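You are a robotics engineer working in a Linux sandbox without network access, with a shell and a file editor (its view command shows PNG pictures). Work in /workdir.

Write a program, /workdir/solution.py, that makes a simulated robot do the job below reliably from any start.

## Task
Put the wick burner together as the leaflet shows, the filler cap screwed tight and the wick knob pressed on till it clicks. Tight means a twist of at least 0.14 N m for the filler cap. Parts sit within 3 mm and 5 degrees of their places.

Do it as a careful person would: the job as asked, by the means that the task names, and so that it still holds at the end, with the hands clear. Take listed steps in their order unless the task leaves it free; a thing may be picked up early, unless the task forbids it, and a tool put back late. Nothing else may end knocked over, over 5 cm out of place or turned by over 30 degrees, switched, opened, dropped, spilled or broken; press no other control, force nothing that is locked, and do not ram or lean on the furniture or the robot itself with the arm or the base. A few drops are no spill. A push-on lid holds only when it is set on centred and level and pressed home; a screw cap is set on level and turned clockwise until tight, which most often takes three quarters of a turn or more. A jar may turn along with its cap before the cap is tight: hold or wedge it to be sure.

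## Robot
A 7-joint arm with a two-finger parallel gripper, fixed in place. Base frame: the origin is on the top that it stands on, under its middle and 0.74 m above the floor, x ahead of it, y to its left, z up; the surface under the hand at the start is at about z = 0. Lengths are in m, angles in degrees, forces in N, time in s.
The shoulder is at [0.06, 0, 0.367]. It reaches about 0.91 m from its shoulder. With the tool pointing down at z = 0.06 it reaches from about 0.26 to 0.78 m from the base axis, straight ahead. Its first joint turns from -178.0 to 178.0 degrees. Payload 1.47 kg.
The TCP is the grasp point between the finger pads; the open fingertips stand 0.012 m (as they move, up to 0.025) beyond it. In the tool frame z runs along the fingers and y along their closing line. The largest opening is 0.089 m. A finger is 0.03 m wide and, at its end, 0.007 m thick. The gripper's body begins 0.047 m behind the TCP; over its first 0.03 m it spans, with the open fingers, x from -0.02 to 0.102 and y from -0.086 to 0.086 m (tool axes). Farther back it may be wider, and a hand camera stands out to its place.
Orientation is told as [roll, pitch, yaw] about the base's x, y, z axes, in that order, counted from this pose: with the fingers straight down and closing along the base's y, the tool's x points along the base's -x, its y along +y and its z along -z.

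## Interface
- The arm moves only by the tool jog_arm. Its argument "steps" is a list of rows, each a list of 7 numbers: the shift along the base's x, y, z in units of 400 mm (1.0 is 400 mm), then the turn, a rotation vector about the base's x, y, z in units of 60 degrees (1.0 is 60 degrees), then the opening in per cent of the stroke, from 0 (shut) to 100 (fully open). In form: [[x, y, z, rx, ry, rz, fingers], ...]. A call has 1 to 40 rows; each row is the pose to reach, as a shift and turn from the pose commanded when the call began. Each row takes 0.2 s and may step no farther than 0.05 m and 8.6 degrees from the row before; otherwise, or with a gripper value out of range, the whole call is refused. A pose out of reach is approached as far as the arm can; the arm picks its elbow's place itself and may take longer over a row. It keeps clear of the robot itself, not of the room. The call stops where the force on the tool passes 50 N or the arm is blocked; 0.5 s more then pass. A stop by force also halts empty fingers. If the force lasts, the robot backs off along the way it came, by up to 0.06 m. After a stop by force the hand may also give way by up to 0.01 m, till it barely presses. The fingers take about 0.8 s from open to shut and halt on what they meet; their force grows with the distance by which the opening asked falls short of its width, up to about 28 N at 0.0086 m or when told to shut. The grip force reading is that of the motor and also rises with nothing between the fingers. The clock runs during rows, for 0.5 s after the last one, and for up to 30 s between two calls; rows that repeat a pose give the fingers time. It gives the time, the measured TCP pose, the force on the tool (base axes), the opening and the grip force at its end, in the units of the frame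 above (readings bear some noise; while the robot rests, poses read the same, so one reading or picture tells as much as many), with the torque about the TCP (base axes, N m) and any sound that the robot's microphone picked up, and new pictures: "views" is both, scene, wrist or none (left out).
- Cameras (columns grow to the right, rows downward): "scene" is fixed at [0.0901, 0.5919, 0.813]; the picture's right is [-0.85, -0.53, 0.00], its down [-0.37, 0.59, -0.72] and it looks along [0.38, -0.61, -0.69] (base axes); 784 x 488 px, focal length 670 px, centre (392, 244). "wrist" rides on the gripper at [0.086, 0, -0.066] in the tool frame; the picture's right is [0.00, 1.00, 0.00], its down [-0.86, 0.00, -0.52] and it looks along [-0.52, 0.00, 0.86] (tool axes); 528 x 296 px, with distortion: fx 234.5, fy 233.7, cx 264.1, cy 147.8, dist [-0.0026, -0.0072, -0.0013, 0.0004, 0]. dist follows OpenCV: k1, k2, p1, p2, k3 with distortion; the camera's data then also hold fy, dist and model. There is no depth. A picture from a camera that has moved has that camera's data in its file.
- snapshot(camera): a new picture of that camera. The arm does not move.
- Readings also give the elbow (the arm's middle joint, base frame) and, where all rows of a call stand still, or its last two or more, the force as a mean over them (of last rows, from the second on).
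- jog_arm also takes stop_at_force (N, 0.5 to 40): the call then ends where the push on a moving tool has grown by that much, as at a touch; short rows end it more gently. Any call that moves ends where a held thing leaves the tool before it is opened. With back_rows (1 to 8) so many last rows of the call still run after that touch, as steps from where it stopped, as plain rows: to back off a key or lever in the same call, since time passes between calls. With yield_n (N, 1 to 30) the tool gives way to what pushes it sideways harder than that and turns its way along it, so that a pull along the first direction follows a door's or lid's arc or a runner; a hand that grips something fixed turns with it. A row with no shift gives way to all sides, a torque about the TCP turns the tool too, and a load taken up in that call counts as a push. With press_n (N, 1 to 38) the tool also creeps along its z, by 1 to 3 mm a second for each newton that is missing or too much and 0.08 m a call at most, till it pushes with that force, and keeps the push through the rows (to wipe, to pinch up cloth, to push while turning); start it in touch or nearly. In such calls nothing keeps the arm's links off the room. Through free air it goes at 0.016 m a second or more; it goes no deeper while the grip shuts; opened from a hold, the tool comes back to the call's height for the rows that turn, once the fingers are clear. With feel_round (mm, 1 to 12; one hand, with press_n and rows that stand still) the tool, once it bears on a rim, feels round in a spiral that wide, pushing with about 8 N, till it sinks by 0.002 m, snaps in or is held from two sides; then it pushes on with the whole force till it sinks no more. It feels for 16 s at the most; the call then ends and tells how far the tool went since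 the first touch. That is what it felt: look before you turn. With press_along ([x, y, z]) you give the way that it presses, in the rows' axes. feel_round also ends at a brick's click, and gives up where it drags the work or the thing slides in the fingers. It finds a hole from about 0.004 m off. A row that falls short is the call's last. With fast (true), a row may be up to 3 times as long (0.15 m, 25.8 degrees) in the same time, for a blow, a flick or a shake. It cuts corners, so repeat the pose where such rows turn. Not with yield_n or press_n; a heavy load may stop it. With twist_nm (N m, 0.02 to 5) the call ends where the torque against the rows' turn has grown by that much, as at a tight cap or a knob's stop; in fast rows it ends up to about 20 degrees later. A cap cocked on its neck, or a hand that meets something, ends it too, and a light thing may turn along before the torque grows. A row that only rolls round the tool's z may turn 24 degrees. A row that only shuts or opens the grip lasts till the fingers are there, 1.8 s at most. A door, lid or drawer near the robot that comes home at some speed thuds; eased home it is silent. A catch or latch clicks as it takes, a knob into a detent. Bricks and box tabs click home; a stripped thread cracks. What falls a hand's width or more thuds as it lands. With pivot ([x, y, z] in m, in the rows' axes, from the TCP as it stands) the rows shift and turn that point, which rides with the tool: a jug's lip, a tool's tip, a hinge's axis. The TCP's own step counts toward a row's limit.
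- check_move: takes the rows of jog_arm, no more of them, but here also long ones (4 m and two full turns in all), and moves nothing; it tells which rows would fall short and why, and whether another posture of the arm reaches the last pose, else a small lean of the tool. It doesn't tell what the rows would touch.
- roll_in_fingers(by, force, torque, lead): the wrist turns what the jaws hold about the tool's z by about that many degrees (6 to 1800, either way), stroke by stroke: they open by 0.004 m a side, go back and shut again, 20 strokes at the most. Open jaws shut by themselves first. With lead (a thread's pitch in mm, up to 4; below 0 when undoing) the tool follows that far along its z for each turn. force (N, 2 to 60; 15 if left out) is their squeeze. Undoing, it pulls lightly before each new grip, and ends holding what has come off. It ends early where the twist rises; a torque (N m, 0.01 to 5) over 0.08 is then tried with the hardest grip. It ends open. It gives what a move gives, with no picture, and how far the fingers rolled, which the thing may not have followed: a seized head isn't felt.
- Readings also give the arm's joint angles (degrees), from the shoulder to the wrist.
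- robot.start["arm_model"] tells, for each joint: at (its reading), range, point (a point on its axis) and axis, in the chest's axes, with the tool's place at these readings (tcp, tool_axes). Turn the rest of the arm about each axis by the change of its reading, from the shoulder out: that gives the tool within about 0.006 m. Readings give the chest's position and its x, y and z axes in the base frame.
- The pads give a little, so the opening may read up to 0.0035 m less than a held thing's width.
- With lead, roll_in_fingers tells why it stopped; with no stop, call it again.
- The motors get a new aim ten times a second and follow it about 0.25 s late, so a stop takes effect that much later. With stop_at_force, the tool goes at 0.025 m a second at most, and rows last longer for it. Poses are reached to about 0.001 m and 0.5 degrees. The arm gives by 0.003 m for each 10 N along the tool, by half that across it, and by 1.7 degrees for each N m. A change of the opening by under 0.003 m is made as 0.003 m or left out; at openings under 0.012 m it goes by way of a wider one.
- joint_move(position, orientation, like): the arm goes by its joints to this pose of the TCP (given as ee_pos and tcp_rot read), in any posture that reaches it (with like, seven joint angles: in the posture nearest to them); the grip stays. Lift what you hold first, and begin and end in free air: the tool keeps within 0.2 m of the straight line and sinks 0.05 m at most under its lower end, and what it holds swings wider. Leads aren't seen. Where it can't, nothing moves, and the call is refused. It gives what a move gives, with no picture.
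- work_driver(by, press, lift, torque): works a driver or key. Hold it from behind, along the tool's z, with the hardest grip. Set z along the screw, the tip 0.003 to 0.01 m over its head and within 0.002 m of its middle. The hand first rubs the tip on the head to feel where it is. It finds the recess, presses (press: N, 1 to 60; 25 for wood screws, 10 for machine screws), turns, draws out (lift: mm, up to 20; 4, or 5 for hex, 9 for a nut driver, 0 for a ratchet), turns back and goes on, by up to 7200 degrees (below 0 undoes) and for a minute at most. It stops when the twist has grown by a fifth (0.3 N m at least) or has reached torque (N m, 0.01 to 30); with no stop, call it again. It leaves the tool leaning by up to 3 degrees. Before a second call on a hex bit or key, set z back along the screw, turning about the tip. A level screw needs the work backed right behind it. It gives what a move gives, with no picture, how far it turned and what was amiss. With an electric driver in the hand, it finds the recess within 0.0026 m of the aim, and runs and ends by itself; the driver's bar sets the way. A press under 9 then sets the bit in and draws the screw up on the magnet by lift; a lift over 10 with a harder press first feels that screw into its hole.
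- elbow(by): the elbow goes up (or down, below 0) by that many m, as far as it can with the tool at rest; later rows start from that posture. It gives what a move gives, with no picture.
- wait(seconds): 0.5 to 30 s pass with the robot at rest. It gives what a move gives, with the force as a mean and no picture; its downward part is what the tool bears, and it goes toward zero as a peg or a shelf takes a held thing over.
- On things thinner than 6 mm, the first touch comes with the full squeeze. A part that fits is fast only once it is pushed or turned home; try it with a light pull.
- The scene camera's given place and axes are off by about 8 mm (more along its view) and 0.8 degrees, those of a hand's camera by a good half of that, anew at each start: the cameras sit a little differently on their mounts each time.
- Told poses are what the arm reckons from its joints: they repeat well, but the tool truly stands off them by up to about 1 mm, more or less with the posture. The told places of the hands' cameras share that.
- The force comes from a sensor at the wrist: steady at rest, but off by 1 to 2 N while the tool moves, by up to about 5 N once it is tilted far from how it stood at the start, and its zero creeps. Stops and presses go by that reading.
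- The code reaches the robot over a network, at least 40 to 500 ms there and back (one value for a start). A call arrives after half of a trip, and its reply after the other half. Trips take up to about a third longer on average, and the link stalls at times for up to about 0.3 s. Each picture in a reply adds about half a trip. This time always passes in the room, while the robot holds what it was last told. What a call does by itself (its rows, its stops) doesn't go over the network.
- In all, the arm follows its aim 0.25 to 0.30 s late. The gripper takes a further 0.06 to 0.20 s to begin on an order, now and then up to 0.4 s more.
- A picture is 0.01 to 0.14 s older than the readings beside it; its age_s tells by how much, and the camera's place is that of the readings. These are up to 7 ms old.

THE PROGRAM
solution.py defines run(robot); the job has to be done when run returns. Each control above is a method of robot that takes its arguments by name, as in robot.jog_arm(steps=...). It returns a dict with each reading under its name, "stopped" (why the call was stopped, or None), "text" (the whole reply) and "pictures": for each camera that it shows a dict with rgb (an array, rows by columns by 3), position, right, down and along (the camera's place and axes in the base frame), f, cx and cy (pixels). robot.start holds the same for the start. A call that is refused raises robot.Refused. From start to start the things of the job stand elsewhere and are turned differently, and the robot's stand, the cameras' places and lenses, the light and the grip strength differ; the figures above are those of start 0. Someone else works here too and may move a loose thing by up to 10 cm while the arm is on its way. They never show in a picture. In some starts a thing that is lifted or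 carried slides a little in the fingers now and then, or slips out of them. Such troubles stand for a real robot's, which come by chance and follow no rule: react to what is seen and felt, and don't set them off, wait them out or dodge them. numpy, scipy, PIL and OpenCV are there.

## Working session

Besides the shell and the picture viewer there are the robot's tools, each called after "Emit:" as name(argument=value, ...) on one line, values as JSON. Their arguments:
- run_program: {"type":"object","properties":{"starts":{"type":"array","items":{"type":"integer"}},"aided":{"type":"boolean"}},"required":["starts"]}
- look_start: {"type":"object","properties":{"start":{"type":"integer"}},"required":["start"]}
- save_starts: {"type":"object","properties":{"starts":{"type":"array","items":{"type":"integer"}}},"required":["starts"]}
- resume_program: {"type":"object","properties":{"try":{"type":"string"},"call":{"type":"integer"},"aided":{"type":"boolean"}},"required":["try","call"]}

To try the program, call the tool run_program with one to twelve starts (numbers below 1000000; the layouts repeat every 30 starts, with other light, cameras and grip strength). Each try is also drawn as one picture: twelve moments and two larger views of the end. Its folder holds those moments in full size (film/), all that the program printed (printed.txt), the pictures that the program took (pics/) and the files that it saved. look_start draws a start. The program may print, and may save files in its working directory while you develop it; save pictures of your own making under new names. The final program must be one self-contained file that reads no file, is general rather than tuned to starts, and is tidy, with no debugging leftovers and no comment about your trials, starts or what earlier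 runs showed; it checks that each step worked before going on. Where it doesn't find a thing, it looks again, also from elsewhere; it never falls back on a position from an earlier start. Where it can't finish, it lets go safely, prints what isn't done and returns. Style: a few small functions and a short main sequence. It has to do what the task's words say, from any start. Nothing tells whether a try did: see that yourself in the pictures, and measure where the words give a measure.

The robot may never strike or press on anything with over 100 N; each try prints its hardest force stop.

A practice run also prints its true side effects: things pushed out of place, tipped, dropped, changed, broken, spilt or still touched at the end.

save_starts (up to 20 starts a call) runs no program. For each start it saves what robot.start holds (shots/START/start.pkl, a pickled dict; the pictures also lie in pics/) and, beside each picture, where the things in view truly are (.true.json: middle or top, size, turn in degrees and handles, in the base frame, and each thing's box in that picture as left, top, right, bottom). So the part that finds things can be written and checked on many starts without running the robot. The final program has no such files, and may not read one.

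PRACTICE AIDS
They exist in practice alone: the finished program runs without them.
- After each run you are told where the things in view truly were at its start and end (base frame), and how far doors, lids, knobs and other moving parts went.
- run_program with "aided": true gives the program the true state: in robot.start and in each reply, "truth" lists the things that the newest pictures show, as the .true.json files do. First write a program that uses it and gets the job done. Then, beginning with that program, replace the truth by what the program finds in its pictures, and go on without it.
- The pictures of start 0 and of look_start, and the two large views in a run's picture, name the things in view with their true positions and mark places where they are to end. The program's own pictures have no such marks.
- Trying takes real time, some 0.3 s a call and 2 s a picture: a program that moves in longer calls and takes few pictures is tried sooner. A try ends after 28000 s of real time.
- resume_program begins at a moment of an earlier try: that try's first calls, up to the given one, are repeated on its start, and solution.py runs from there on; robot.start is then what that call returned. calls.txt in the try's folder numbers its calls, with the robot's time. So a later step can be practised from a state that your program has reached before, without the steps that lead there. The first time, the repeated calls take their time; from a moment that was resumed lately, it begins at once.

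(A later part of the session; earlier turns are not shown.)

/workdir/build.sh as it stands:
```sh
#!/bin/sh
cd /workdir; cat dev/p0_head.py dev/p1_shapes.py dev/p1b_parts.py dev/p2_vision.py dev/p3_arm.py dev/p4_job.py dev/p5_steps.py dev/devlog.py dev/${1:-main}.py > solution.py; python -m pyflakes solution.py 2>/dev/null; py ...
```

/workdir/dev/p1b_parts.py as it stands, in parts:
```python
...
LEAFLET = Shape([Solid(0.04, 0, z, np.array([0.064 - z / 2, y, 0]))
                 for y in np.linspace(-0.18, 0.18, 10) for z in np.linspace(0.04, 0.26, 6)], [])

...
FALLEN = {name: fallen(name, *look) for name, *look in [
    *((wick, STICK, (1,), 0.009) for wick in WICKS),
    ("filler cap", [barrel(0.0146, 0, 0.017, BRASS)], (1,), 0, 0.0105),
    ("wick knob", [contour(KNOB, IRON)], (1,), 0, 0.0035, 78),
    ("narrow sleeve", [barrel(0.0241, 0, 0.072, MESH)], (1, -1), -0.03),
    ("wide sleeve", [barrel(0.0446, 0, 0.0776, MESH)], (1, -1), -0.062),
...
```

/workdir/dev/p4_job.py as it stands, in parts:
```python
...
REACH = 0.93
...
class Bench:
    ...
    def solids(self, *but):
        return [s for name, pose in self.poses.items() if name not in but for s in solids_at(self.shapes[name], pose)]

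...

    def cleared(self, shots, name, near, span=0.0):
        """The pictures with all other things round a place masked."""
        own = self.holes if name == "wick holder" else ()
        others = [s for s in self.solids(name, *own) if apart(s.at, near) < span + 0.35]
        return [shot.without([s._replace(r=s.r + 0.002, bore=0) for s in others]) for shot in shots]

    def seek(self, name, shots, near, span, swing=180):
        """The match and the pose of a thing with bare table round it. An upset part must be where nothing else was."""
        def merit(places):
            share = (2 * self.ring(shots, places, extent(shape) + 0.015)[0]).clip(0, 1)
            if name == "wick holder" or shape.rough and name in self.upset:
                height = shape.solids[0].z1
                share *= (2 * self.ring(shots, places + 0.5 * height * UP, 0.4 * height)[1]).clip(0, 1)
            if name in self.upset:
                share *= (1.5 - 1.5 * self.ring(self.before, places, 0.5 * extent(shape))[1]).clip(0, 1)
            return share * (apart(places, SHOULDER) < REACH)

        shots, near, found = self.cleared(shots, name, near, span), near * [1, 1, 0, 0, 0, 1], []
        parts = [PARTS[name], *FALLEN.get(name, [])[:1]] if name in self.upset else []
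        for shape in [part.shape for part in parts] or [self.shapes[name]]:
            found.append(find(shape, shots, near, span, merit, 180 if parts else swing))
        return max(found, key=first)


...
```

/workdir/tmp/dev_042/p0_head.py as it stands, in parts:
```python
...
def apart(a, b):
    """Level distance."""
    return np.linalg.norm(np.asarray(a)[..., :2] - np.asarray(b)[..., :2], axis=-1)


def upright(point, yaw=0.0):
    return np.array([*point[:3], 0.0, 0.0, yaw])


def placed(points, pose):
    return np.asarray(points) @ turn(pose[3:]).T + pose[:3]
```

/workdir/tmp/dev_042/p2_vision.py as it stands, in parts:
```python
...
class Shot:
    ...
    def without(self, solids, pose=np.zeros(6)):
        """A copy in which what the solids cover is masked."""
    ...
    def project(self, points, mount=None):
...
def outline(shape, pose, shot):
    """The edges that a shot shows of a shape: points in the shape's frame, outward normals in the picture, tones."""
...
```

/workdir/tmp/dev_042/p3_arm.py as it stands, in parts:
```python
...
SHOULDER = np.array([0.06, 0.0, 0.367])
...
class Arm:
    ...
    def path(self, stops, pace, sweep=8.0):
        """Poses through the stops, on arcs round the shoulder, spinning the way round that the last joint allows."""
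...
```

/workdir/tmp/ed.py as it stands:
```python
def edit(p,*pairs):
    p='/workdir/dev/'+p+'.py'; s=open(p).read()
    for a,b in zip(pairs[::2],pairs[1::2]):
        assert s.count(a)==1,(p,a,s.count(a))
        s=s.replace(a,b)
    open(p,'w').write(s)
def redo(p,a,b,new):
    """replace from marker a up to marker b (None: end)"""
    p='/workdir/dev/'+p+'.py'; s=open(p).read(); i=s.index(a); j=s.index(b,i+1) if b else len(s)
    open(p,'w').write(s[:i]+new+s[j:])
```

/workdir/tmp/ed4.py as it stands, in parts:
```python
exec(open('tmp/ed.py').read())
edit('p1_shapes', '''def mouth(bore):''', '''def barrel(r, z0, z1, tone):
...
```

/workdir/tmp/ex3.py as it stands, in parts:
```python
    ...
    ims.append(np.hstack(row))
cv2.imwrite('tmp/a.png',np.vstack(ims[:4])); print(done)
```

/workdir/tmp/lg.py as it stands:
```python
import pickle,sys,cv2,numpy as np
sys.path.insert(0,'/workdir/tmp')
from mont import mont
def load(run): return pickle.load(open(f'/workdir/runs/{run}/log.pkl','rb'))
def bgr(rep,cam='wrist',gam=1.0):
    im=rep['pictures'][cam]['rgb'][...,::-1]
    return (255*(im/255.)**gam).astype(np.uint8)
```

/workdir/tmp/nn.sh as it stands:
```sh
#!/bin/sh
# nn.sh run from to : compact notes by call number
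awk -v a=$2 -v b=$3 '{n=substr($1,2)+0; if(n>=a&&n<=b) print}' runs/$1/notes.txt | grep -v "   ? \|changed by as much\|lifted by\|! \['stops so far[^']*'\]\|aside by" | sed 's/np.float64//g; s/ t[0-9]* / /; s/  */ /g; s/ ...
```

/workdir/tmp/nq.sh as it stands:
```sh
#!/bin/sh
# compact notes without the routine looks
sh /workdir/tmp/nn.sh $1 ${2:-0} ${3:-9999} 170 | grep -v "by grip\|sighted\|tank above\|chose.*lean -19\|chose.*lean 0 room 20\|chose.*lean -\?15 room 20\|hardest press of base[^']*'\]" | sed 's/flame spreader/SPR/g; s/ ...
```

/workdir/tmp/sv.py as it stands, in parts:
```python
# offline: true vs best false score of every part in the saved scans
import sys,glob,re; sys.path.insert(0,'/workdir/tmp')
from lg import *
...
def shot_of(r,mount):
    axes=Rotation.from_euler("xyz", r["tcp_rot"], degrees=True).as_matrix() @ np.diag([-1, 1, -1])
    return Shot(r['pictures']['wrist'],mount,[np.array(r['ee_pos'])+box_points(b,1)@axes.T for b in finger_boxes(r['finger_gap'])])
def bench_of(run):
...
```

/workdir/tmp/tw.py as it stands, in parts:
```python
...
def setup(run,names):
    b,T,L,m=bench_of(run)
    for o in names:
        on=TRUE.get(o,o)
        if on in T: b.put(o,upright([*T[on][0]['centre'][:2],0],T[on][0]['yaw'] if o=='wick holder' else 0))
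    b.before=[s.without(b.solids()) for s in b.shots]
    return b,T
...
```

Emit:
run_program(starts=[177,129,140,20,52,7], aided=true)

```text
start 177: the program crashed; ended at 418 s after 209 calls; force stops 0; side effects: ws shield is still touched; picture: runs/043_start177/film.png
truly, at the start (base frame, m): stove tank middle [0.494, 0.059, 0.086], turned -176.0 degrees; stove wick middle [0.31, 0.147, 0.025], turned -155.0 degrees; stove wick middle [0.277, 0.132, 0.025], turned -155.0 degrees; stove wick middle [0.245, 0.116, 0.025], turned -155.0 degrees; stove wick middle [0.325, 0.114, 0.025], turned -155.0 degrees; stove wick middle [0.293, 0.099, 0.025], turned -155.0 degrees; stove wick middle [0.26, 0.084, 0.025], turned -155.0 degrees; narrow burner sleeve middle [0.68, 0.182, 0.036], turned -150.0 degrees; flame spreader middle [0.76, 0.094, 0.012], turned -176.0 degrees; wide burner sleeve middle [0.717, -0.003, 0.039], turned -178.0 degrees; wind shield middle [0.27, -0.048, 0.049], turned -174.0 degrees; pan support middle [0.889, -0.078, 0.013], turned 152.0 degrees; filler cap middle [0.869, 0.166, 0.009], turned -150.0 degrees; wick knob middle [0.276, 0.205, 0.011], turned 177.0 degrees; wick holder middle [0.285, 0.115, 0.011], turned -155.0 degrees
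truly, at the end (base frame, m): stove tank middle [0.494, 0.059, 0.086], turned -176.0 degrees; stove wick middle [0.31, 0.147, 0.025], turned -155.0 degrees; stove wick middle [0.277, 0.132, 0.025], turned -155.0 degrees; stove wick middle [0.245, 0.116, 0.025], turned -155.0 degrees; stove wick middle [0.325, 0.114, 0.025], turned -155.0 degrees; stove wick middle [0.293, 0.099, 0.025], turned -155.0 degrees; stove wick middle [0.26, 0.084, 0.025], turned -155.0 degrees; narrow burner sleeve middle [0.551, -0.094, 0.036], turned 44.0 degrees; flame spreader middle [0.76, 0.094, 0.012], turned -176.0 degrees; wide burner sleeve middle [0.716, -0.07, 0.039], turned 99.0 degrees; wind shield middle [0.27, -0.048, 0.131], turned -174.0 degrees; pan support middle [0.889, -0.078, 0.013], turned 152.0 degrees; filler cap middle [0.869, 0.166, 0.009], turned -150.0 degrees; wick knob middle [0.276, 0.205, 0.011], turned 177.0 degrees; wick holder middle [0.285, 0.115, 0.011], turned -155.0 degrees; leaflet middle [0.462, -0.242, 0.133], turned -178.0 degrees
narrow sleeve: the narrow sleeve has slipped away
wide sleeve: the grip missed
wide sleeve: the wide sleeve has slipped away
Traceback (most recent call last):
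  File "solution.py", line 1486, in run
    fit(arm, bench, name)
    ~~~^^^^^^^^^^^^^^^^^^
  File "solution.py", line 1368, in fit
    step(arm, bench, name)
    ~~~~^^^^^^^^^^^^^^^^^^
  File "solution.py", line 1453, in place
    arm.travel(tcp, axes)
               ^^^
UnboundLocalError: cannot access local variable 'tcp' where it is not associated with a value

start 129: the program crashed; ended at 1374 s after 632 calls; force stops 0; side effects: ws inner on the floor; ws shield is still touched; picture: runs/043_start129/film.png
truly, at the start (base frame, m): stove tank middle [0.496, -0.108, 0.086], turned 174.0 degrees; stove wick middle [0.339, 0.014, 0.025], turned 174.0 degrees; stove wick middle [0.303, 0.017, 0.025], turned 174.0 degrees; stove wick middle [0.267, 0.021, 0.025], turned 174.0 degrees; stove wick middle [0.335, -0.022, 0.025], turned 174.0 degrees; stove wick middle [0.299, -0.019, 0.025], turned 174.0 degrees; stove wick middle [0.263, -0.015, 0.025], turned 174.0 degrees; narrow burner sleeve middle [0.546, 0.075, 0.036], turned -148.0 degrees; flame spreader middle [0.644, 0.1, 0.012], turned -174.0 degrees; wide burner sleeve middle [0.678, -0.098, 0.039], turned 177.0 degrees; wind shield middle [0.267, -0.157, 0.049], turned 170.0 degrees; pan support middle [0.837, -0.227, 0.013], turned 171.0 degrees; filler cap middle [0.755, 0.113, 0.009], turned -175.0 degrees; wick knob middle [0.153, -0.032, 0.011], turned -176.0 degrees; leaflet middle [0.361, -0.38, 0.133], turned 173.0 degrees; wick holder middle [0.301, -0.001, 0.011], turned 174.0 degrees
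truly, at the end (base frame, m): stove tank middle [0.496, -0.108, 0.086], turned 174.0 degrees; stove wick middle [0.339, 0.014, 0.025], turned 174.0 degrees; stove wick middle [0.303, 0.017, 0.025], turned 174.0 degrees; stove wick middle [0.267, 0.021, 0.025], turned 174.0 degrees; stove wick middle [0.335, -0.022, 0.025], turned 174.0 degrees; stove wick middle [0.299, -0.019, 0.025], turned 174.0 degrees; stove wick middle [0.263, -0.015, 0.025], turned 174.0 degrees; flame spreader middle [0.644, 0.1, 0.012], turned -174.0 degrees; wide burner sleeve middle [0.66, -0.194, 0.039], turned -50.0 degrees; wind shield middle [0.266, -0.157, 0.129], turned 170.0 degrees; pan support middle [0.837, -0.227, 0.013], turned 171.0 degrees; filler cap middle [0.755, 0.113, 0.009], turned -175.0 degrees; wick knob middle [0.153, -0.032, 0.011], turned -176.0 degrees; wick holder middle [0.301, -0.001, 0.011], turned 174.0 degrees; leaflet middle [0.361, -0.38, 0.133], turned 173.0 degrees
narrow sleeve: the narrow sleeve has slipped away
narrow sleeve: it is out of reach
narrow sleeve: it is out of reach
narrow sleeve: it is out of reach
narrow sleeve: it is out of reach
narrow sleeve: it is out of reach
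narrow sleeve: it is out of reach
narrow sleeve: it is out of reach
NOT DONE the narrow sleeve could not be fitted
wide sleeve: the wide sleeve has slipped away
Traceback (most recent call last):
  File "solution.py", line 1486, in run
    fit(arm, bench, name)
    ~~~^^^^^^^^^^^^^^^^^^
  File "solution.py", line 1368, in fit
    step(arm, bench, name)
    ~~~~^^^^^^^^^^^^^^^^^^
  File "solution.py", line 1453, in place
    arm.travel(tcp, axes)
               ^^^
UnboundLocalError: cannot access local variable 'tcp' where it is not associated with a value

start 140: the program ran to its end; ended at 440 s after 225 calls; force stops 0; side effects: none; picture: runs/043_start140/film.png
truly, at the start (base frame, m): stove tank middle [0.502, -0.063, 0.086], turned -175.0 degrees; stove wick middle [0.332, 0.03, 0.025], turned 160.0 degrees; stove wick middle [0.298, 0.043, 0.025], turned 160.0 degrees; stove wick middle [0.264, 0.055, 0.025], turned 160.0 degrees; stove wick middle [0.32, -0.004, 0.025], turned 160.0 degrees; stove wick middle [0.286, 0.009, 0.025], turned 160.0 degrees; stove wick middle [0.252, 0.021, 0.025], turned 160.0 degrees; narrow burner sleeve middle [0.67, 0.073, 0.036], turned -178.0 degrees; flame spreader middle [0.765, 0.078, 0.012], turned -158.0 degrees; wide burner sleeve middle [0.696, -0.131, 0.039], turned 162.0 degrees; wind shield middle [0.291, -0.12, 0.049], turned 168.0 degrees; pan support middle [0.877, -0.164, 0.013], turned 159.0 degrees; filler cap middle [0.85, 0.019, 0.009], turned 161.0 degrees; wick knob middle [0.159, 0.021, 0.011], turned 157.0 degrees; wick holder middle [0.292, 0.026, 0.011], turned 160.0 degrees
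truly, at the end (base frame, m): stove tank middle [0.502, -0.063, 0.086], turned -175.0 degrees; stove wick middle [0.332, 0.03, 0.025], turned 160.0 degrees; stove wick middle [0.298, 0.043, 0.025], turned 160.0 degrees; stove wick middle [0.264, 0.055, 0.025], turned 160.0 degrees; stove wick middle [0.32, -0.004, 0.025], turned 160.0 degrees; stove wick middle [0.286, 0.009, 0.025], turned 160.0 degrees; stove wick middle [0.252, 0.021, 0.025], turned 160.0 degrees; narrow burner sleeve middle [0.736, -0.247, 0.036], turned 169.0 degrees; flame spreader middle [0.787, 0.081, 0.012], turned -167.0 degrees; wide burner sleeve middle [0.632, -0.387, 0.039], turned 173.0 degrees; wind shield middle [0.718, -0.047, 0.049], turned 150.0 degrees; pan support middle [0.877, -0.164, 0.013], turned 159.0 degrees; filler cap middle [0.85, 0.019, 0.009], turned 161.0 degrees; wick knob middle [0.159, 0.021, 0.011], turned 157.0 degrees; wick holder middle [0.292, 0.026, 0.011], turned 160.0 degrees
narrow sleeve: the narrow sleeve has slipped away
wide sleeve: the wide sleeve has slipped away
wind shield: the wind shield has slipped away

start 20: the program ran to its end; ended at 1074 s after 497 calls; force stops 0; side effects: none; picture: runs/043_start20/film.png
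truly, at the start (base frame, m): stove tank middle [0.502, -0.063, 0.086], turned -175.0 degrees; stove wick middle [0.332, 0.03, 0.025], turned 160.0 degrees; stove wick middle [0.298, 0.043, 0.025], turned 160.0 degrees; stove wick middle [0.264, 0.055, 0.025], turned 160.0 degrees; stove wick middle [0.32, -0.004, 0.025], turned 160.0 degrees; stove wick middle [0.286, 0.009, 0.025], turned 160.0 degrees; stove wick middle [0.252, 0.021, 0.025], turned 160.0 degrees; narrow burner sleeve middle [0.67, 0.073, 0.036], turned -178.0 degrees; flame spreader middle [0.765, 0.078, 0.012], turned -158.0 degrees; wide burner sleeve middle [0.696, -0.131, 0.039], turned 162.0 degrees; wind shield middle [0.291, -0.12, 0.049], turned 168.0 degrees; pan support middle [0.877, -0.164, 0.013], turned 159.0 degrees; filler cap middle [0.85, 0.019, 0.009], turned 161.0 degrees; wick knob middle [0.159, 0.021, 0.011], turned 157.0 degrees; leaflet middle [0.318, -0.337, 0.133], turned -175.0 degrees; wick holder middle [0.292, 0.026, 0.011], turned 160.0 degrees
truly, at the end (base frame, m): 
narrow sleeve: the narrow sleeve has slipped away
narrow sleeve: the narrow sleeve has slipped away
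wide sleeve: the wide sleeve has slipped away
wide sleeve: the wide sleeve has slipped away
wide sleeve: the fingers do not get round it
wind shield: the wind shield has slipped away

start 52: the program crashed; ended at 747 s after 369 calls; force stops 0; side effects: ws shield is still touched; picture: runs/043_start52/film.png
truly, at the start (base frame, m): stove tank middle [0.375, 0.323, 0.086], turned -135.0 degrees; stove wick middle [0.179, 0.264, 0.025], turned -101.0 degrees; stove wick middle [0.172, 0.228, 0.025], turned -101.0 degrees; stove wick middle [0.165, 0.193, 0.025], turned -101.0 degrees; stove wick middle [0.214, 0.257, 0.025], turned -101.0 degrees; stove wick middle [0.207, 0.222, 0.025], turned -101.0 degrees; stove wick middle [0.2, 0.186, 0.025], turned -101.0 degrees; narrow burner sleeve middle [0.496, 0.457, 0.036], turned -156.0 degrees; flame spreader middle [0.607, 0.41, 0.012], turned -148.0 degrees; wide burner sleeve middle [0.582, 0.276, 0.039], turned -140.0 degrees; wind shield middle [0.282, 0.093, 0.049], turned -150.0 degrees; pan support middle [0.762, 0.446, 0.013], turned -141.0 degrees; filler cap middle [0.477, 0.573, 0.009], turned -156.0 degrees; wick knob middle [0.173, 0.024, 0.011], turned -174.0 degrees; leaflet middle [0.544, -0.054, 0.133], turned -138.0 degrees; wick holder middle [0.189, 0.225, 0.011], turned -101.0 degrees
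truly, at the end (base frame, m): stove tank middle [0.375, 0.323, 0.086], turned -135.0 degrees; stove wick middle [0.179, 0.264, 0.025], turned -101.0 degrees; stove wick middle [0.172, 0.228, 0.025], turned -101.0 degrees; stove wick middle [0.165, 0.193, 0.025], turned -101.0 degrees; stove wick middle [0.214, 0.257, 0.025], turned -101.0 degrees; stove wick middle [0.207, 0.222, 0.025], turned -101.0 degrees; stove wick middle [0.2, 0.186, 0.025], turned -101.0 degrees; narrow burner sleeve middle [0.456, 0.142, 0.036], turned 170.0 degrees; flame spreader middle [0.607, 0.41, 0.012], turned -148.0 degrees; wide burner sleeve middle [0.58, 0.297, 0.039], turned -63.0 degrees; wind shield middle [0.281, 0.092, 0.13], turned -151.0 degrees; pan support middle [0.762, 0.446, 0.013], turned -141.0 degrees; filler cap middle [0.477, 0.573, 0.009], turned -156.0 degrees; wick knob middle [0.173, 0.024, 0.011], turned -174.0 degrees; wick holder middle [0.189, 0.225, 0.011], turned -101.0 degrees; leaflet middle [0.544, -0.054, 0.133], turned -138.0 degrees
narrow sleeve: the grip missed
narrow sleeve: the narrow sleeve has slipped away
wide sleeve: the wide sleeve has slipped away
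Traceback (most recent call last):
  File "solution.py", line 1486, in run
    fit(arm, bench, name)
    ~~~^^^^^^^^^^^^^^^^^^
  File "solution.py", line 1368, in fit
    step(arm, bench, name)
    ~~~~^^^^^^^^^^^^^^^^^^
  File "solution.py", line 1453, in place
    arm.travel(tcp, axes)
               ^^^
UnboundLocalError: cannot access local variable 'tcp' where it is not associated with a value

start 7: the program ran to its end; ended at 681 s after 281 calls; force stops 0; side effects: none; picture: runs/043_start7/film.png
truly, at the start (base frame, m): stove tank middle [0.507, -0.041, 0.086], turned -172.0 degrees; stove wick middle [0.33, 0.038, 0.025], turned -170.0 degrees; stove wick middle [0.294, 0.032, 0.025], turned -170.0 degrees; stove wick middle [0.259, 0.026, 0.025], turned -170.0 degrees; stove wick middle [0.336, 0.002, 0.025], turned -170.0 degrees; stove wick middle [0.3, -0.004, 0.025], turned -170.0 degrees; stove wick middle [0.265, -0.01, 0.025], turned -170.0 degrees; narrow burner sleeve middle [0.701, 0.009, 0.036], turned -175.0 degrees; flame spreader middle [0.708, 0.084, 0.012], turned -175.0 degrees; wide burner sleeve middle [0.697, -0.1, 0.039], turned -173.0 degrees; wind shield middle [0.286, -0.158, 0.049], turned -173.0 degrees; pan support middle [0.864, -0.231, 0.013], turned -165.0 degrees; filler cap middle [0.841, -0.091, 0.009], turned -141.0 degrees; wick knob middle [0.179, -0.107, 0.011], turned 158.0 degrees; wick holder middle [0.297, 0.014, 0.011], turned -170.0 degrees
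truly, at the end (base frame, m): 
narrow sleeve: the narrow sleeve has slipped away
wide sleeve: the wide sleeve has slipped away
wind shield: the wind shield has slipped away
```

```bash
cd /workdir; for s in 177 140 20 52 7; do echo "== $s"; sh tmp/nq.sh 043_start$s | awk '/===== narrow/{f=1} f' | grep "FORCED\|examined [a-z]\|TROUBLE\|RECOV\|aside at\|lean -\?[3-9][0-9]\|gap\| ! " | sed 's/narrow sleeve/N/; s/wide sleeve/W/; s/wind shield/S/; s/ room.*//' | cut -c1-80 | tr '\n' ';' | sed 's/;#[0-9]* /; /g' ; echo; done
```

```text
== 177
#69 gap 0.0467 [-0.4, 0.6, -0.3]; ! ['heard: thud']; FORCED DROP N [ 0.4056 -0.1265 0.1538]; TROUBLE N the narrow sleeve has slipped away; N examined standing [ 0.409 -0.123]  [-0.1 -0.3] tilt 0; gap 0.0485 [-0.2, 0.5, -0.3]; aside at [ 0.562 -0.0902 0. 0. 0. 200. ]; RECOVERED N; gap 0.0 [-0.2, 0.5, -0.2]; TROUBLE W the grip missed; gap 0.0055 [-0.2, 0.1, 0.1]; ! ['heard: thud']; FORCED DROP W [ 0.696 -0.0486 0.1476]; TROUBLE W the wide sleeve has slipped away; W examined standing [ 0.621 -0.095]  [ 0.3 -0.1] tilt 0; gap 0.0055 [0.3, 0.2, -0.1]; aside at [ 0.7162 -0.0711 0. 0. 0. 220. ]; RECOVERED W; gap 0.0047 [-0.1, 0.6, -0.4];
== 140
#68 gap 0.0484 [-0.1, -0.4, -0.1]; ! ['heard: thud']; FORCED DROP N [ 0.6509 -0.2291 0.1547]; TROUBLE N the narrow sleeve has slipped away; N examined standing [ 0.655 -0.219]  [-1.1 -0.2] tilt 0; gap 0.0481 [-0.6, 0.9, -0.2]; aside at [ 0.7363 -0.2469 0. 0. 0. 100. ]; RECOVERED N; gap 0.0056 [-0.1, 0.4, -0.1]; ! ['heard: thud']; FORCED DROP W [ 0.72 -0.0682 0.1476]; TROUBLE W the wide sleeve has slipped away; W examined standing [ 0.75 -0.169]  [-1.7 -0.6] tilt 0; gap 0.0056 [-0.5, 0.0, -0.2]; aside at [ 0.6317 -0.3864 0. 0. 0. 260. ]; RECOVERED W; gap 0.0049 [-0.3, 0.3, -0.6]; FORCED DROP S [ 0.7445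 -0.0315 0.1441]; TROUBLE S the wind shield has slipped away; S examined standing [0.688 0.098]  [-0.5 -0.1] tilt 0; gap 0.0049 [-1.2, 0.4, -0.6]; aside at [ 0.7183 -0.0467 0. 0. 0. 260. ]; RECOVERED S;
== 20
#69 gap 0.0483 [0.1, -0.4, 0.3]; ! ['heard: thud']; FORCED DROP N [ 0.6411 -0.2468 0.153 ]; TROUBLE N the narrow sleeve has slipped away; N examined lying [ 0.552 -0.213]  [-0.9 0. -6. ] tilt 90; gap 0.0473 [-0.4, 0.3, -0.1]; chose #0 of 21 twist -72 lean 62; aside at [ 0.7056 -0.0192 0.036 -85.9399 -31.4873 31.4365]; N examined standing [0.687 0.004]  [-0.4 -0.9] tilt 180; gap 0.0479 [-0.2, 0.2, 0.3]; ! ['heard: thud', 'stopped in row 5: the held thing left the tool; ; TROUBLE N the narrow sleeve has slipped away; N examined lying [ 0.777 -0.214]  [ 4.5 -0.1 -2. ] tilt 90; gap 0.0721 [0.2, 0.2, 0.3]; aside at [ 0.6586 0.0411 0. 0. 0. 340. ]; N examined lying [0.647 0.046]  [ -0.7 -0.9 -10. ] tilt 90; chose #0 of 34 twist 51 lean -34; gap 0.0469 [1.0, 0.5, -0.3]; chose #0 of 32 twist -74 lean 56; aside at [ 0.6564 -0.4274 0.036 -0.705 126.8606 126.8659]; N examined standing [ 0.657 -0.401]  [-1.1 0.4] tilt 180; gap 0.0473 [0.5, 0.2, 0.0]; aside at [ 0.6424 -0.3105 0. 0. 0. 340. ]; RECOVERED N; gap 0.0056 [0.4, 0.3, -0.3]; FORCED DROP W [ 0.7172 -0.1097 0.1466]; TROUBLE W the wide sleeve has slipped away; W examined lying [ 0.646 -0.111]  [ 48.1 -16.5] tilt 0; chose #0 of 1 twist 76 lean -34; gap 0.0032 [8.1, 0.4, -0.3]; chose #1 of 17 twist 40 lean 48; aside at [ 0.7378 -0.1755 0.0384 -59.1046 -69.6943 80.1889]; W examined standing [ 0.695 -0.181]  [-1. 53.4] tilt 0; gap 0.0056 [0.1, -0.2, -0.2]; aside at [ 0.642 -0.4239 0. 0. 0. 220. ]; ! ['stopped in row 6: the held thing left the tool; ; TROUBLE W the wide sleeve has slipped away; W examined standing [ 0.655 -0.424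]  [ 39.4 295.7] tilt 0; TROUBLE W the fingers do not get round it; W examined standing [ 0.694 -0.376]  [ 0.4 247.8] tilt 0; gap 0.0056 [-0.1, -0.1, -0.1]; aside at [ 0.6268 -0.444 0. 0. 0. 20. ]; RECOVERED W; gap 0.0049 [0.2, -0.1, -0.2]; FORCED DROP S [ 0.7755 -0.0444 0.1444]; TROUBLE S the wind shield has slipped away; S examined standing [0.799 0.088]  [-508.1 -208.3] tilt 0; gap 0.0049 [-0.2, -0.3, -0.3]; aside at [ 0.716 -0.214 0. 0. 0. 40. ]; RECOVERED S;
== 52
#70 gap 0.0 [0.1, -0.1, 0.4]; TROUBLE N the grip missed; gap 0.0481 [0.5, 0.0, 0.6]; ! ['heard: thud']; FORCED DROP N [0.5119 0.2322 0.1529]; TROUBLE N the narrow sleeve has slipped away; N examined standing [0.545 0.217]  [-0. 0.2] tilt 0; gap 0.0483 [0.8, -0.3, 0.6]; aside at [ 0.4553 0.1418 0. 0. 0. 280. ]; RECOVERED N; gap 0.0057 [0.5, -0.4, 0.7]; FORCED DROP W [0.6087 0.2338 0.147 ]; TROUBLE W the wide sleeve has slipped away; W examined lying [0.541 0.212]  [ 0.5 -0.7 -9. ] tilt 90; gap 0.0775 [0.4, -0.4, 0.3]; aside at [ 0.7377 0.243 0. 0. 0. 200. ]; W examined lying [0.735 0.244]  [ -2. -2.1 -12. ] tilt 90; gap 0.078 [0.6, -0.3, -0.1]; aside at [ 0.6546 0.2865 0. 0. 0. 260. ]; W examined lying [0.655 0.289]  [ 0.1 -0.2 -10. ] tilt 90; chose #0 of 1 twist -52 lean 35; gap 0.0049 [1.0, -0.5, 0.5]; chose #0 of 75 twist 46 lean -55; aside at [ 0.5816 0.1848 0.0388 -89.9984 -0.1516 -0.5159]; W examined standing [0.583 0.234]  [ 0.5 -0.] tilt 0; gap 0.0057 [0.8, -0.1, 0.4]; aside at [ 0.581 0.2975 0. 0. 0. 220. ]; RECOVERED W; gap 0.0049 [0.5, 0.0, 0.3];
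== 7
#71 gap 0.0481 [0.0, -0.1, 0.4]; ! ['heard: thud']; FORCED DROP N [ 0.6486 -0.1862 0.155 ]; TROUBLE N the narrow sleeve has slipped away; N examined standing [ 0.71 -0.32]  [-1.9 -2.] tilt 180; gap 0.0477 [-0.2, -0.1, 2.5]; aside at [ 0.6271 -0.196 0. 0. 0. 100. ]; RECOVERED N; gap 0.0056 [-0.1, 0.1, 0.1]; FORCED DROP W [ 0.7197 -0.0424 0.1481]; TROUBLE W the wide sleeve has slipped away; W examined lying [0.67 0.006]  [-0.4 -1.4 -5. ] tilt 90; chose #0 of 3 twist -72 lean -34; gap 0.0063 [0.2, 0.1, -0.2]; chose #0 of 77 twist 17 lean 56; aside at [ 0.7561 -0.313 0.0388 64.1707 -76.7926 -76.9411]; W examined standing [ 0.713 -0.306]  [-3.6 -0.6] tilt 180; gap 0.0056 [-0.2, 0.0, -0.1]; aside at [ 0.6634 -0.3928 0. 0. 0.]; RECOVERED W; gap 0.0048 [-0.4, -0.4, -0.1]; FORCED DROP S [ 0.3361 -0.1966 0.1287]; TROUBLE S the wind shield has slipped away; S examined standing [ 0.344 -0.186]  [-58.4 27.7] tilt 0; gap 0.0048 [-0.4, 0.0, 0.2]; aside at [ 0.7174 -0.0582 0. 0. 0.]; RECOVERED S;
```

```bash
cd /workdir && sh tmp/nq.sh 043_start129 | awk '/FORCED/{f=1} f' | sed 's/narrow sleeve/N/; s/wide sleeve/W/; s/wind shield/S/' | cut -c1-100 | head -40
```

```text
#74 FORCED DROP N [ 0.6612 -0.2921 0.1546]
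#74 TROUBLE N the narrow sleeve has slipped away
#75 N trouble [0.545 0.075]  [ 204.7 -445.1 -10. ] tilt 90
#77 ! ['heard: thud, thud, thud']
#81 N above 0.40 [ 0.543 -0.319]  [-487.3 -407.7 -749. ] tilt 90
#92 examined 4 [0.1, 0.1, 0.36, 0.36]
#92 N examined lying [ 0.517 -0.313]  [-460.7 -413.7 -749. ] tilt 90
#107 TROUBLE N it is out of reach
#108 N trouble [ 0.517 -0.313]  [-460.7 -413.7 -749. ] tilt 90
#113 N above 0.25 [ 0.433 -0.192]  [-376.7 -535.5 -749. ] tilt 90
#116 N above 0.41 [ 0.548 -0.324]  [-492. -402.5 -749. ] tilt 90
#127 examined 4 [0.07, 0.08, 0.28, 0.27]
#127 N examined lying [ 0.545 -0.327]  [-489.5 -399.8 -749. ] tilt 90
#142 TROUBLE N it is out of reach
#143 N trouble [ 0.545 -0.327]  [-489.5 -399.8 -749. ] tilt 90
#148 N above 0.24 [ 0.404 -0.173]  [-348. -553.8 -749. ] tilt 90
#152 N above 0.33 [ 0.364 -0.307]  [-308.4 -419.6 -749. ] tilt 90
#163 N scan 0.38 [ 0.541 -0.317]  [-485.1 -410. -749. ] tilt 90
#168 N above 0.51 [ 0.541 -0.316]  [-485.2 -411.2 -749. ] tilt 90
#179 examined 4 [0.09, 0.09, 0.41, 0.37]
#179 N examined lying [ 0.524 -0.314]  [-468. -412.7 -749. ] tilt 90
#194 TROUBLE N it is out of reach
#195 N trouble [ 0.524 -0.314]  [-468. -412.7 -749. ] tilt 90
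#200 N above 0.31 [ 0.773 -0.219]  [-717.1 -507.6 -749. ] tilt 90
#203 N above 0.43 [ 0.542 -0.323]  [-486. -403.6 -749. ] tilt 90
#214 examined 4 [0.08, 0.08, 0.27, 0.28]
#214 N examined lying [ 0.53 -0.326]  [-474.3 -401.4 -749. ] tilt 90
#229 TROUBLE N it is out of reach
#230 N trouble [ 0.53 -0.326]  [-474.3 -401.4 -749. ] tilt 90
#235 N above 0.28 [ 0.397 -0.158]  [-340.6 -568.7 -749. ] tilt 90
#239 N above 0.27 [ 0.669 -0.061]  [-612.6 -666.1 -749. ] tilt 90
#250 N scan 0.39 [ 0.545 -0.318]  [-488.5 -409.3 -749. ] tilt 90
#255 N above 0.50 [ 0.541 -0.316]  [-485.2 -411.1 -749. ] tilt 90
#266 examined 4 [0.09, 0.09, 0.38, 0.38]
#266 N examined lying [ 0.523 -0.314]  [-467. -413.2 -749. ] tilt 90
#281 TROUBLE N it is out of reach
#282 N trouble [ 0.523 -0.314]  [-467. -413.2 -749. ] tilt 90
#287 N above 0.23 [ 0.773 -0.219]  [-717.2 -507.7 -749. ] tilt 90
#290 N above 0.44 [ 0.371 -0.301]  [-314.7 -426.3 -749. ] tilt 90
#297 examined 3 [0.09, 0.09, 0.33, 0.32]
```

```bash
cd /workdir && cat > tmp/ov.py <<'E'
# ov.py run calls : pictures with the estimate's outline and the leaflet's mask
import sys; sys.path.insert(0,'/workdir/tmp')
from sv import *
b,T,L,m=bench_of(sys.argv[1]); ims=[]
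for c in sys.argv[2].split(','):
    t,r=min([(t,r) for t,r in L if isinstance(r,dict) and 'call' in r],key=lambda e:abs(e[1]['call']-int(c)))
    s=shot_of(r,m).without(b.solids()); im=bgr(r,gam=.75).copy(); im[s.free==0]//=2
    for name,what,pose,_ in r.get('est',[])[-1:]:
        sh=FALLEN[name][0].shape if len(sys.argv)>3 else b.shapes[name]
        for p in s.project(placed(outline(sh,pose,s)[0],pose)): cv2.circle(im,tuple(np.int32(p)),1,(0,0,255),-1)
    cv2.putText(im,'#%d %s'%(r['call'],t),(3,12),0,.45,(0,255,255),1); ims.append(im)
while len(ims)%2: ims.append(ims[0]*0)
cv2.imwrite('tmp/a.png',np.vstack([np.hstack(ims[k:k+2]) for k in range(0,len(ims),2)]))
E
python tmp/ov.py 043_start129 81,92,168,290 l
```

```text
(no output)
```

View /workdir/tmp/a.png

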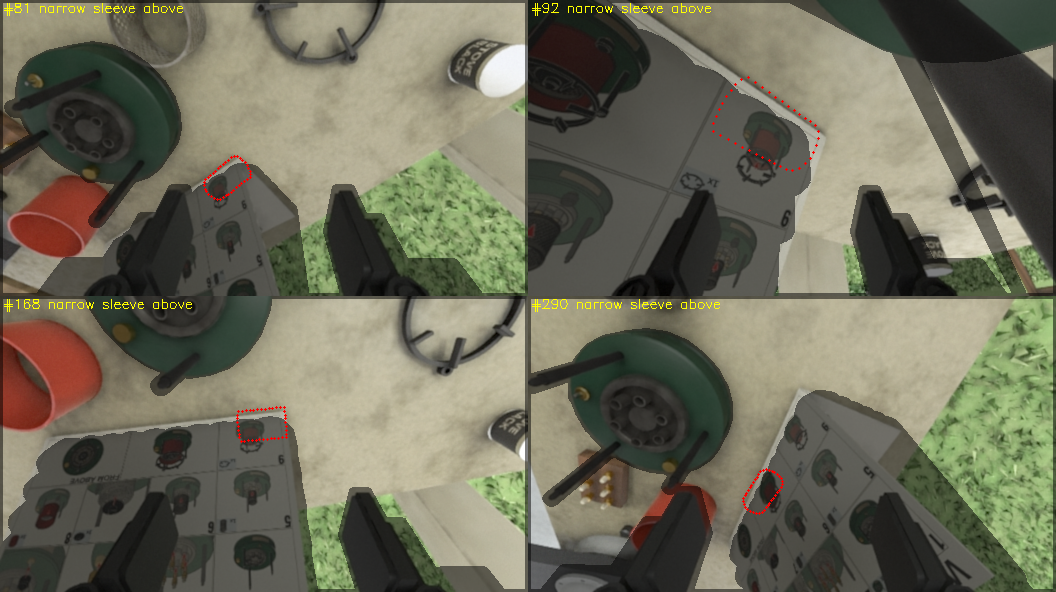

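```bash
cd /workdir && python - <<'E'
exec(open('tmp/ed.py').read())
edit('p1b_parts', 'for z in np.linspace(0.04, 0.26, 6)]', 'for z in np.linspace(0.004, 0.26, 7)]')
redo('p4_job', '    def cleared(', '    def seek(', '''    def others(self, name, near, span=0.0):
        """The solids round a place that are not a thing's own."""
        own = self.holes if name == "wick holder" else ()
        return [s for s in self.solids(name, *own) if apart(s.at, near) < span + 0.35]

    def cleared(self, shots, name, near, span=0.0):
        """The pictures with all other things round a place masked."""
        return [shot.without([s._replace(r=s.r + 0.002, bore=0) for s in self.others(name, near, span)])
                for shot in shots]

''')
edit('p4_job', '''            return share * (apart(places, SHOULDER) < REACH)

''', '''            return share * np.all([apart(places, SHOULDER) < REACH, *(apart(places, s.at) > s.r for s in others)], 0)

        others = self.others(name, near, span)
''')
E
./build.sh; cat > tmp/t1.py <<'E'
import sys; sys.path.insert(0,'/workdir/tmp')
from tw import *
import time
b,T=setup('043_start129',['wind shield','pan support','flame spreader','wick holder','wide sleeve','filler cap','wick knob','narrow sleeve'])
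L=load('043_start129'); m=[r for t,r in L if t=='mount'][0]; name='narrow sleeve'; b.upset.add(name)
for c in (81,116,168,290):
    t,r=min([(t,r) for t,r in L if isinstance(r,dict) and 'call' in r],key=lambda e:abs(e[1]['call']-c)); t0=time.time()
    s,p=b.seek(name,[shot_of(r,m)],upright([.54,-.3,0]),.3,45); print(c,round(s,2),p.round(3),round(time.time()-t0,1))
S=[shot_of(r,m) for t,r in L if t=='scan' and 150<r['call']<165]; t0=time.time(); s,p=b.seek(name,S,b.tank,.6,45); print(len(S),round(s,2),p.round(3),round(time.time()-t0,1))
E
python tmp/t1.py
```

```text
81 0.17 [ 0.419 -0.285  0.     0.     0.     0.   ] 1.7
116 0.19 [  0.546  -0.524   0.      0.      0.    -74.862] 1.6
168 0.19 [ 0.598 -0.539  0.     0.     0.     0.   ] 1.6
290 0.2 [ 0.69  -0.534  0.     0.     0.    53.86 ] 1.6
5 0.14 [ 0.382 -0.122  0.     0.     0.    83.874] 14.8
```

```bash
cd /workdir && ./build.sh && rm -rf tmp/dev_044 && cp -r dev tmp/dev_044
tail -3 solution.py
```

```text
    except Exception: dump(); raise #DBG
    withdraw(arm, bench)
    dump() #DBG
```

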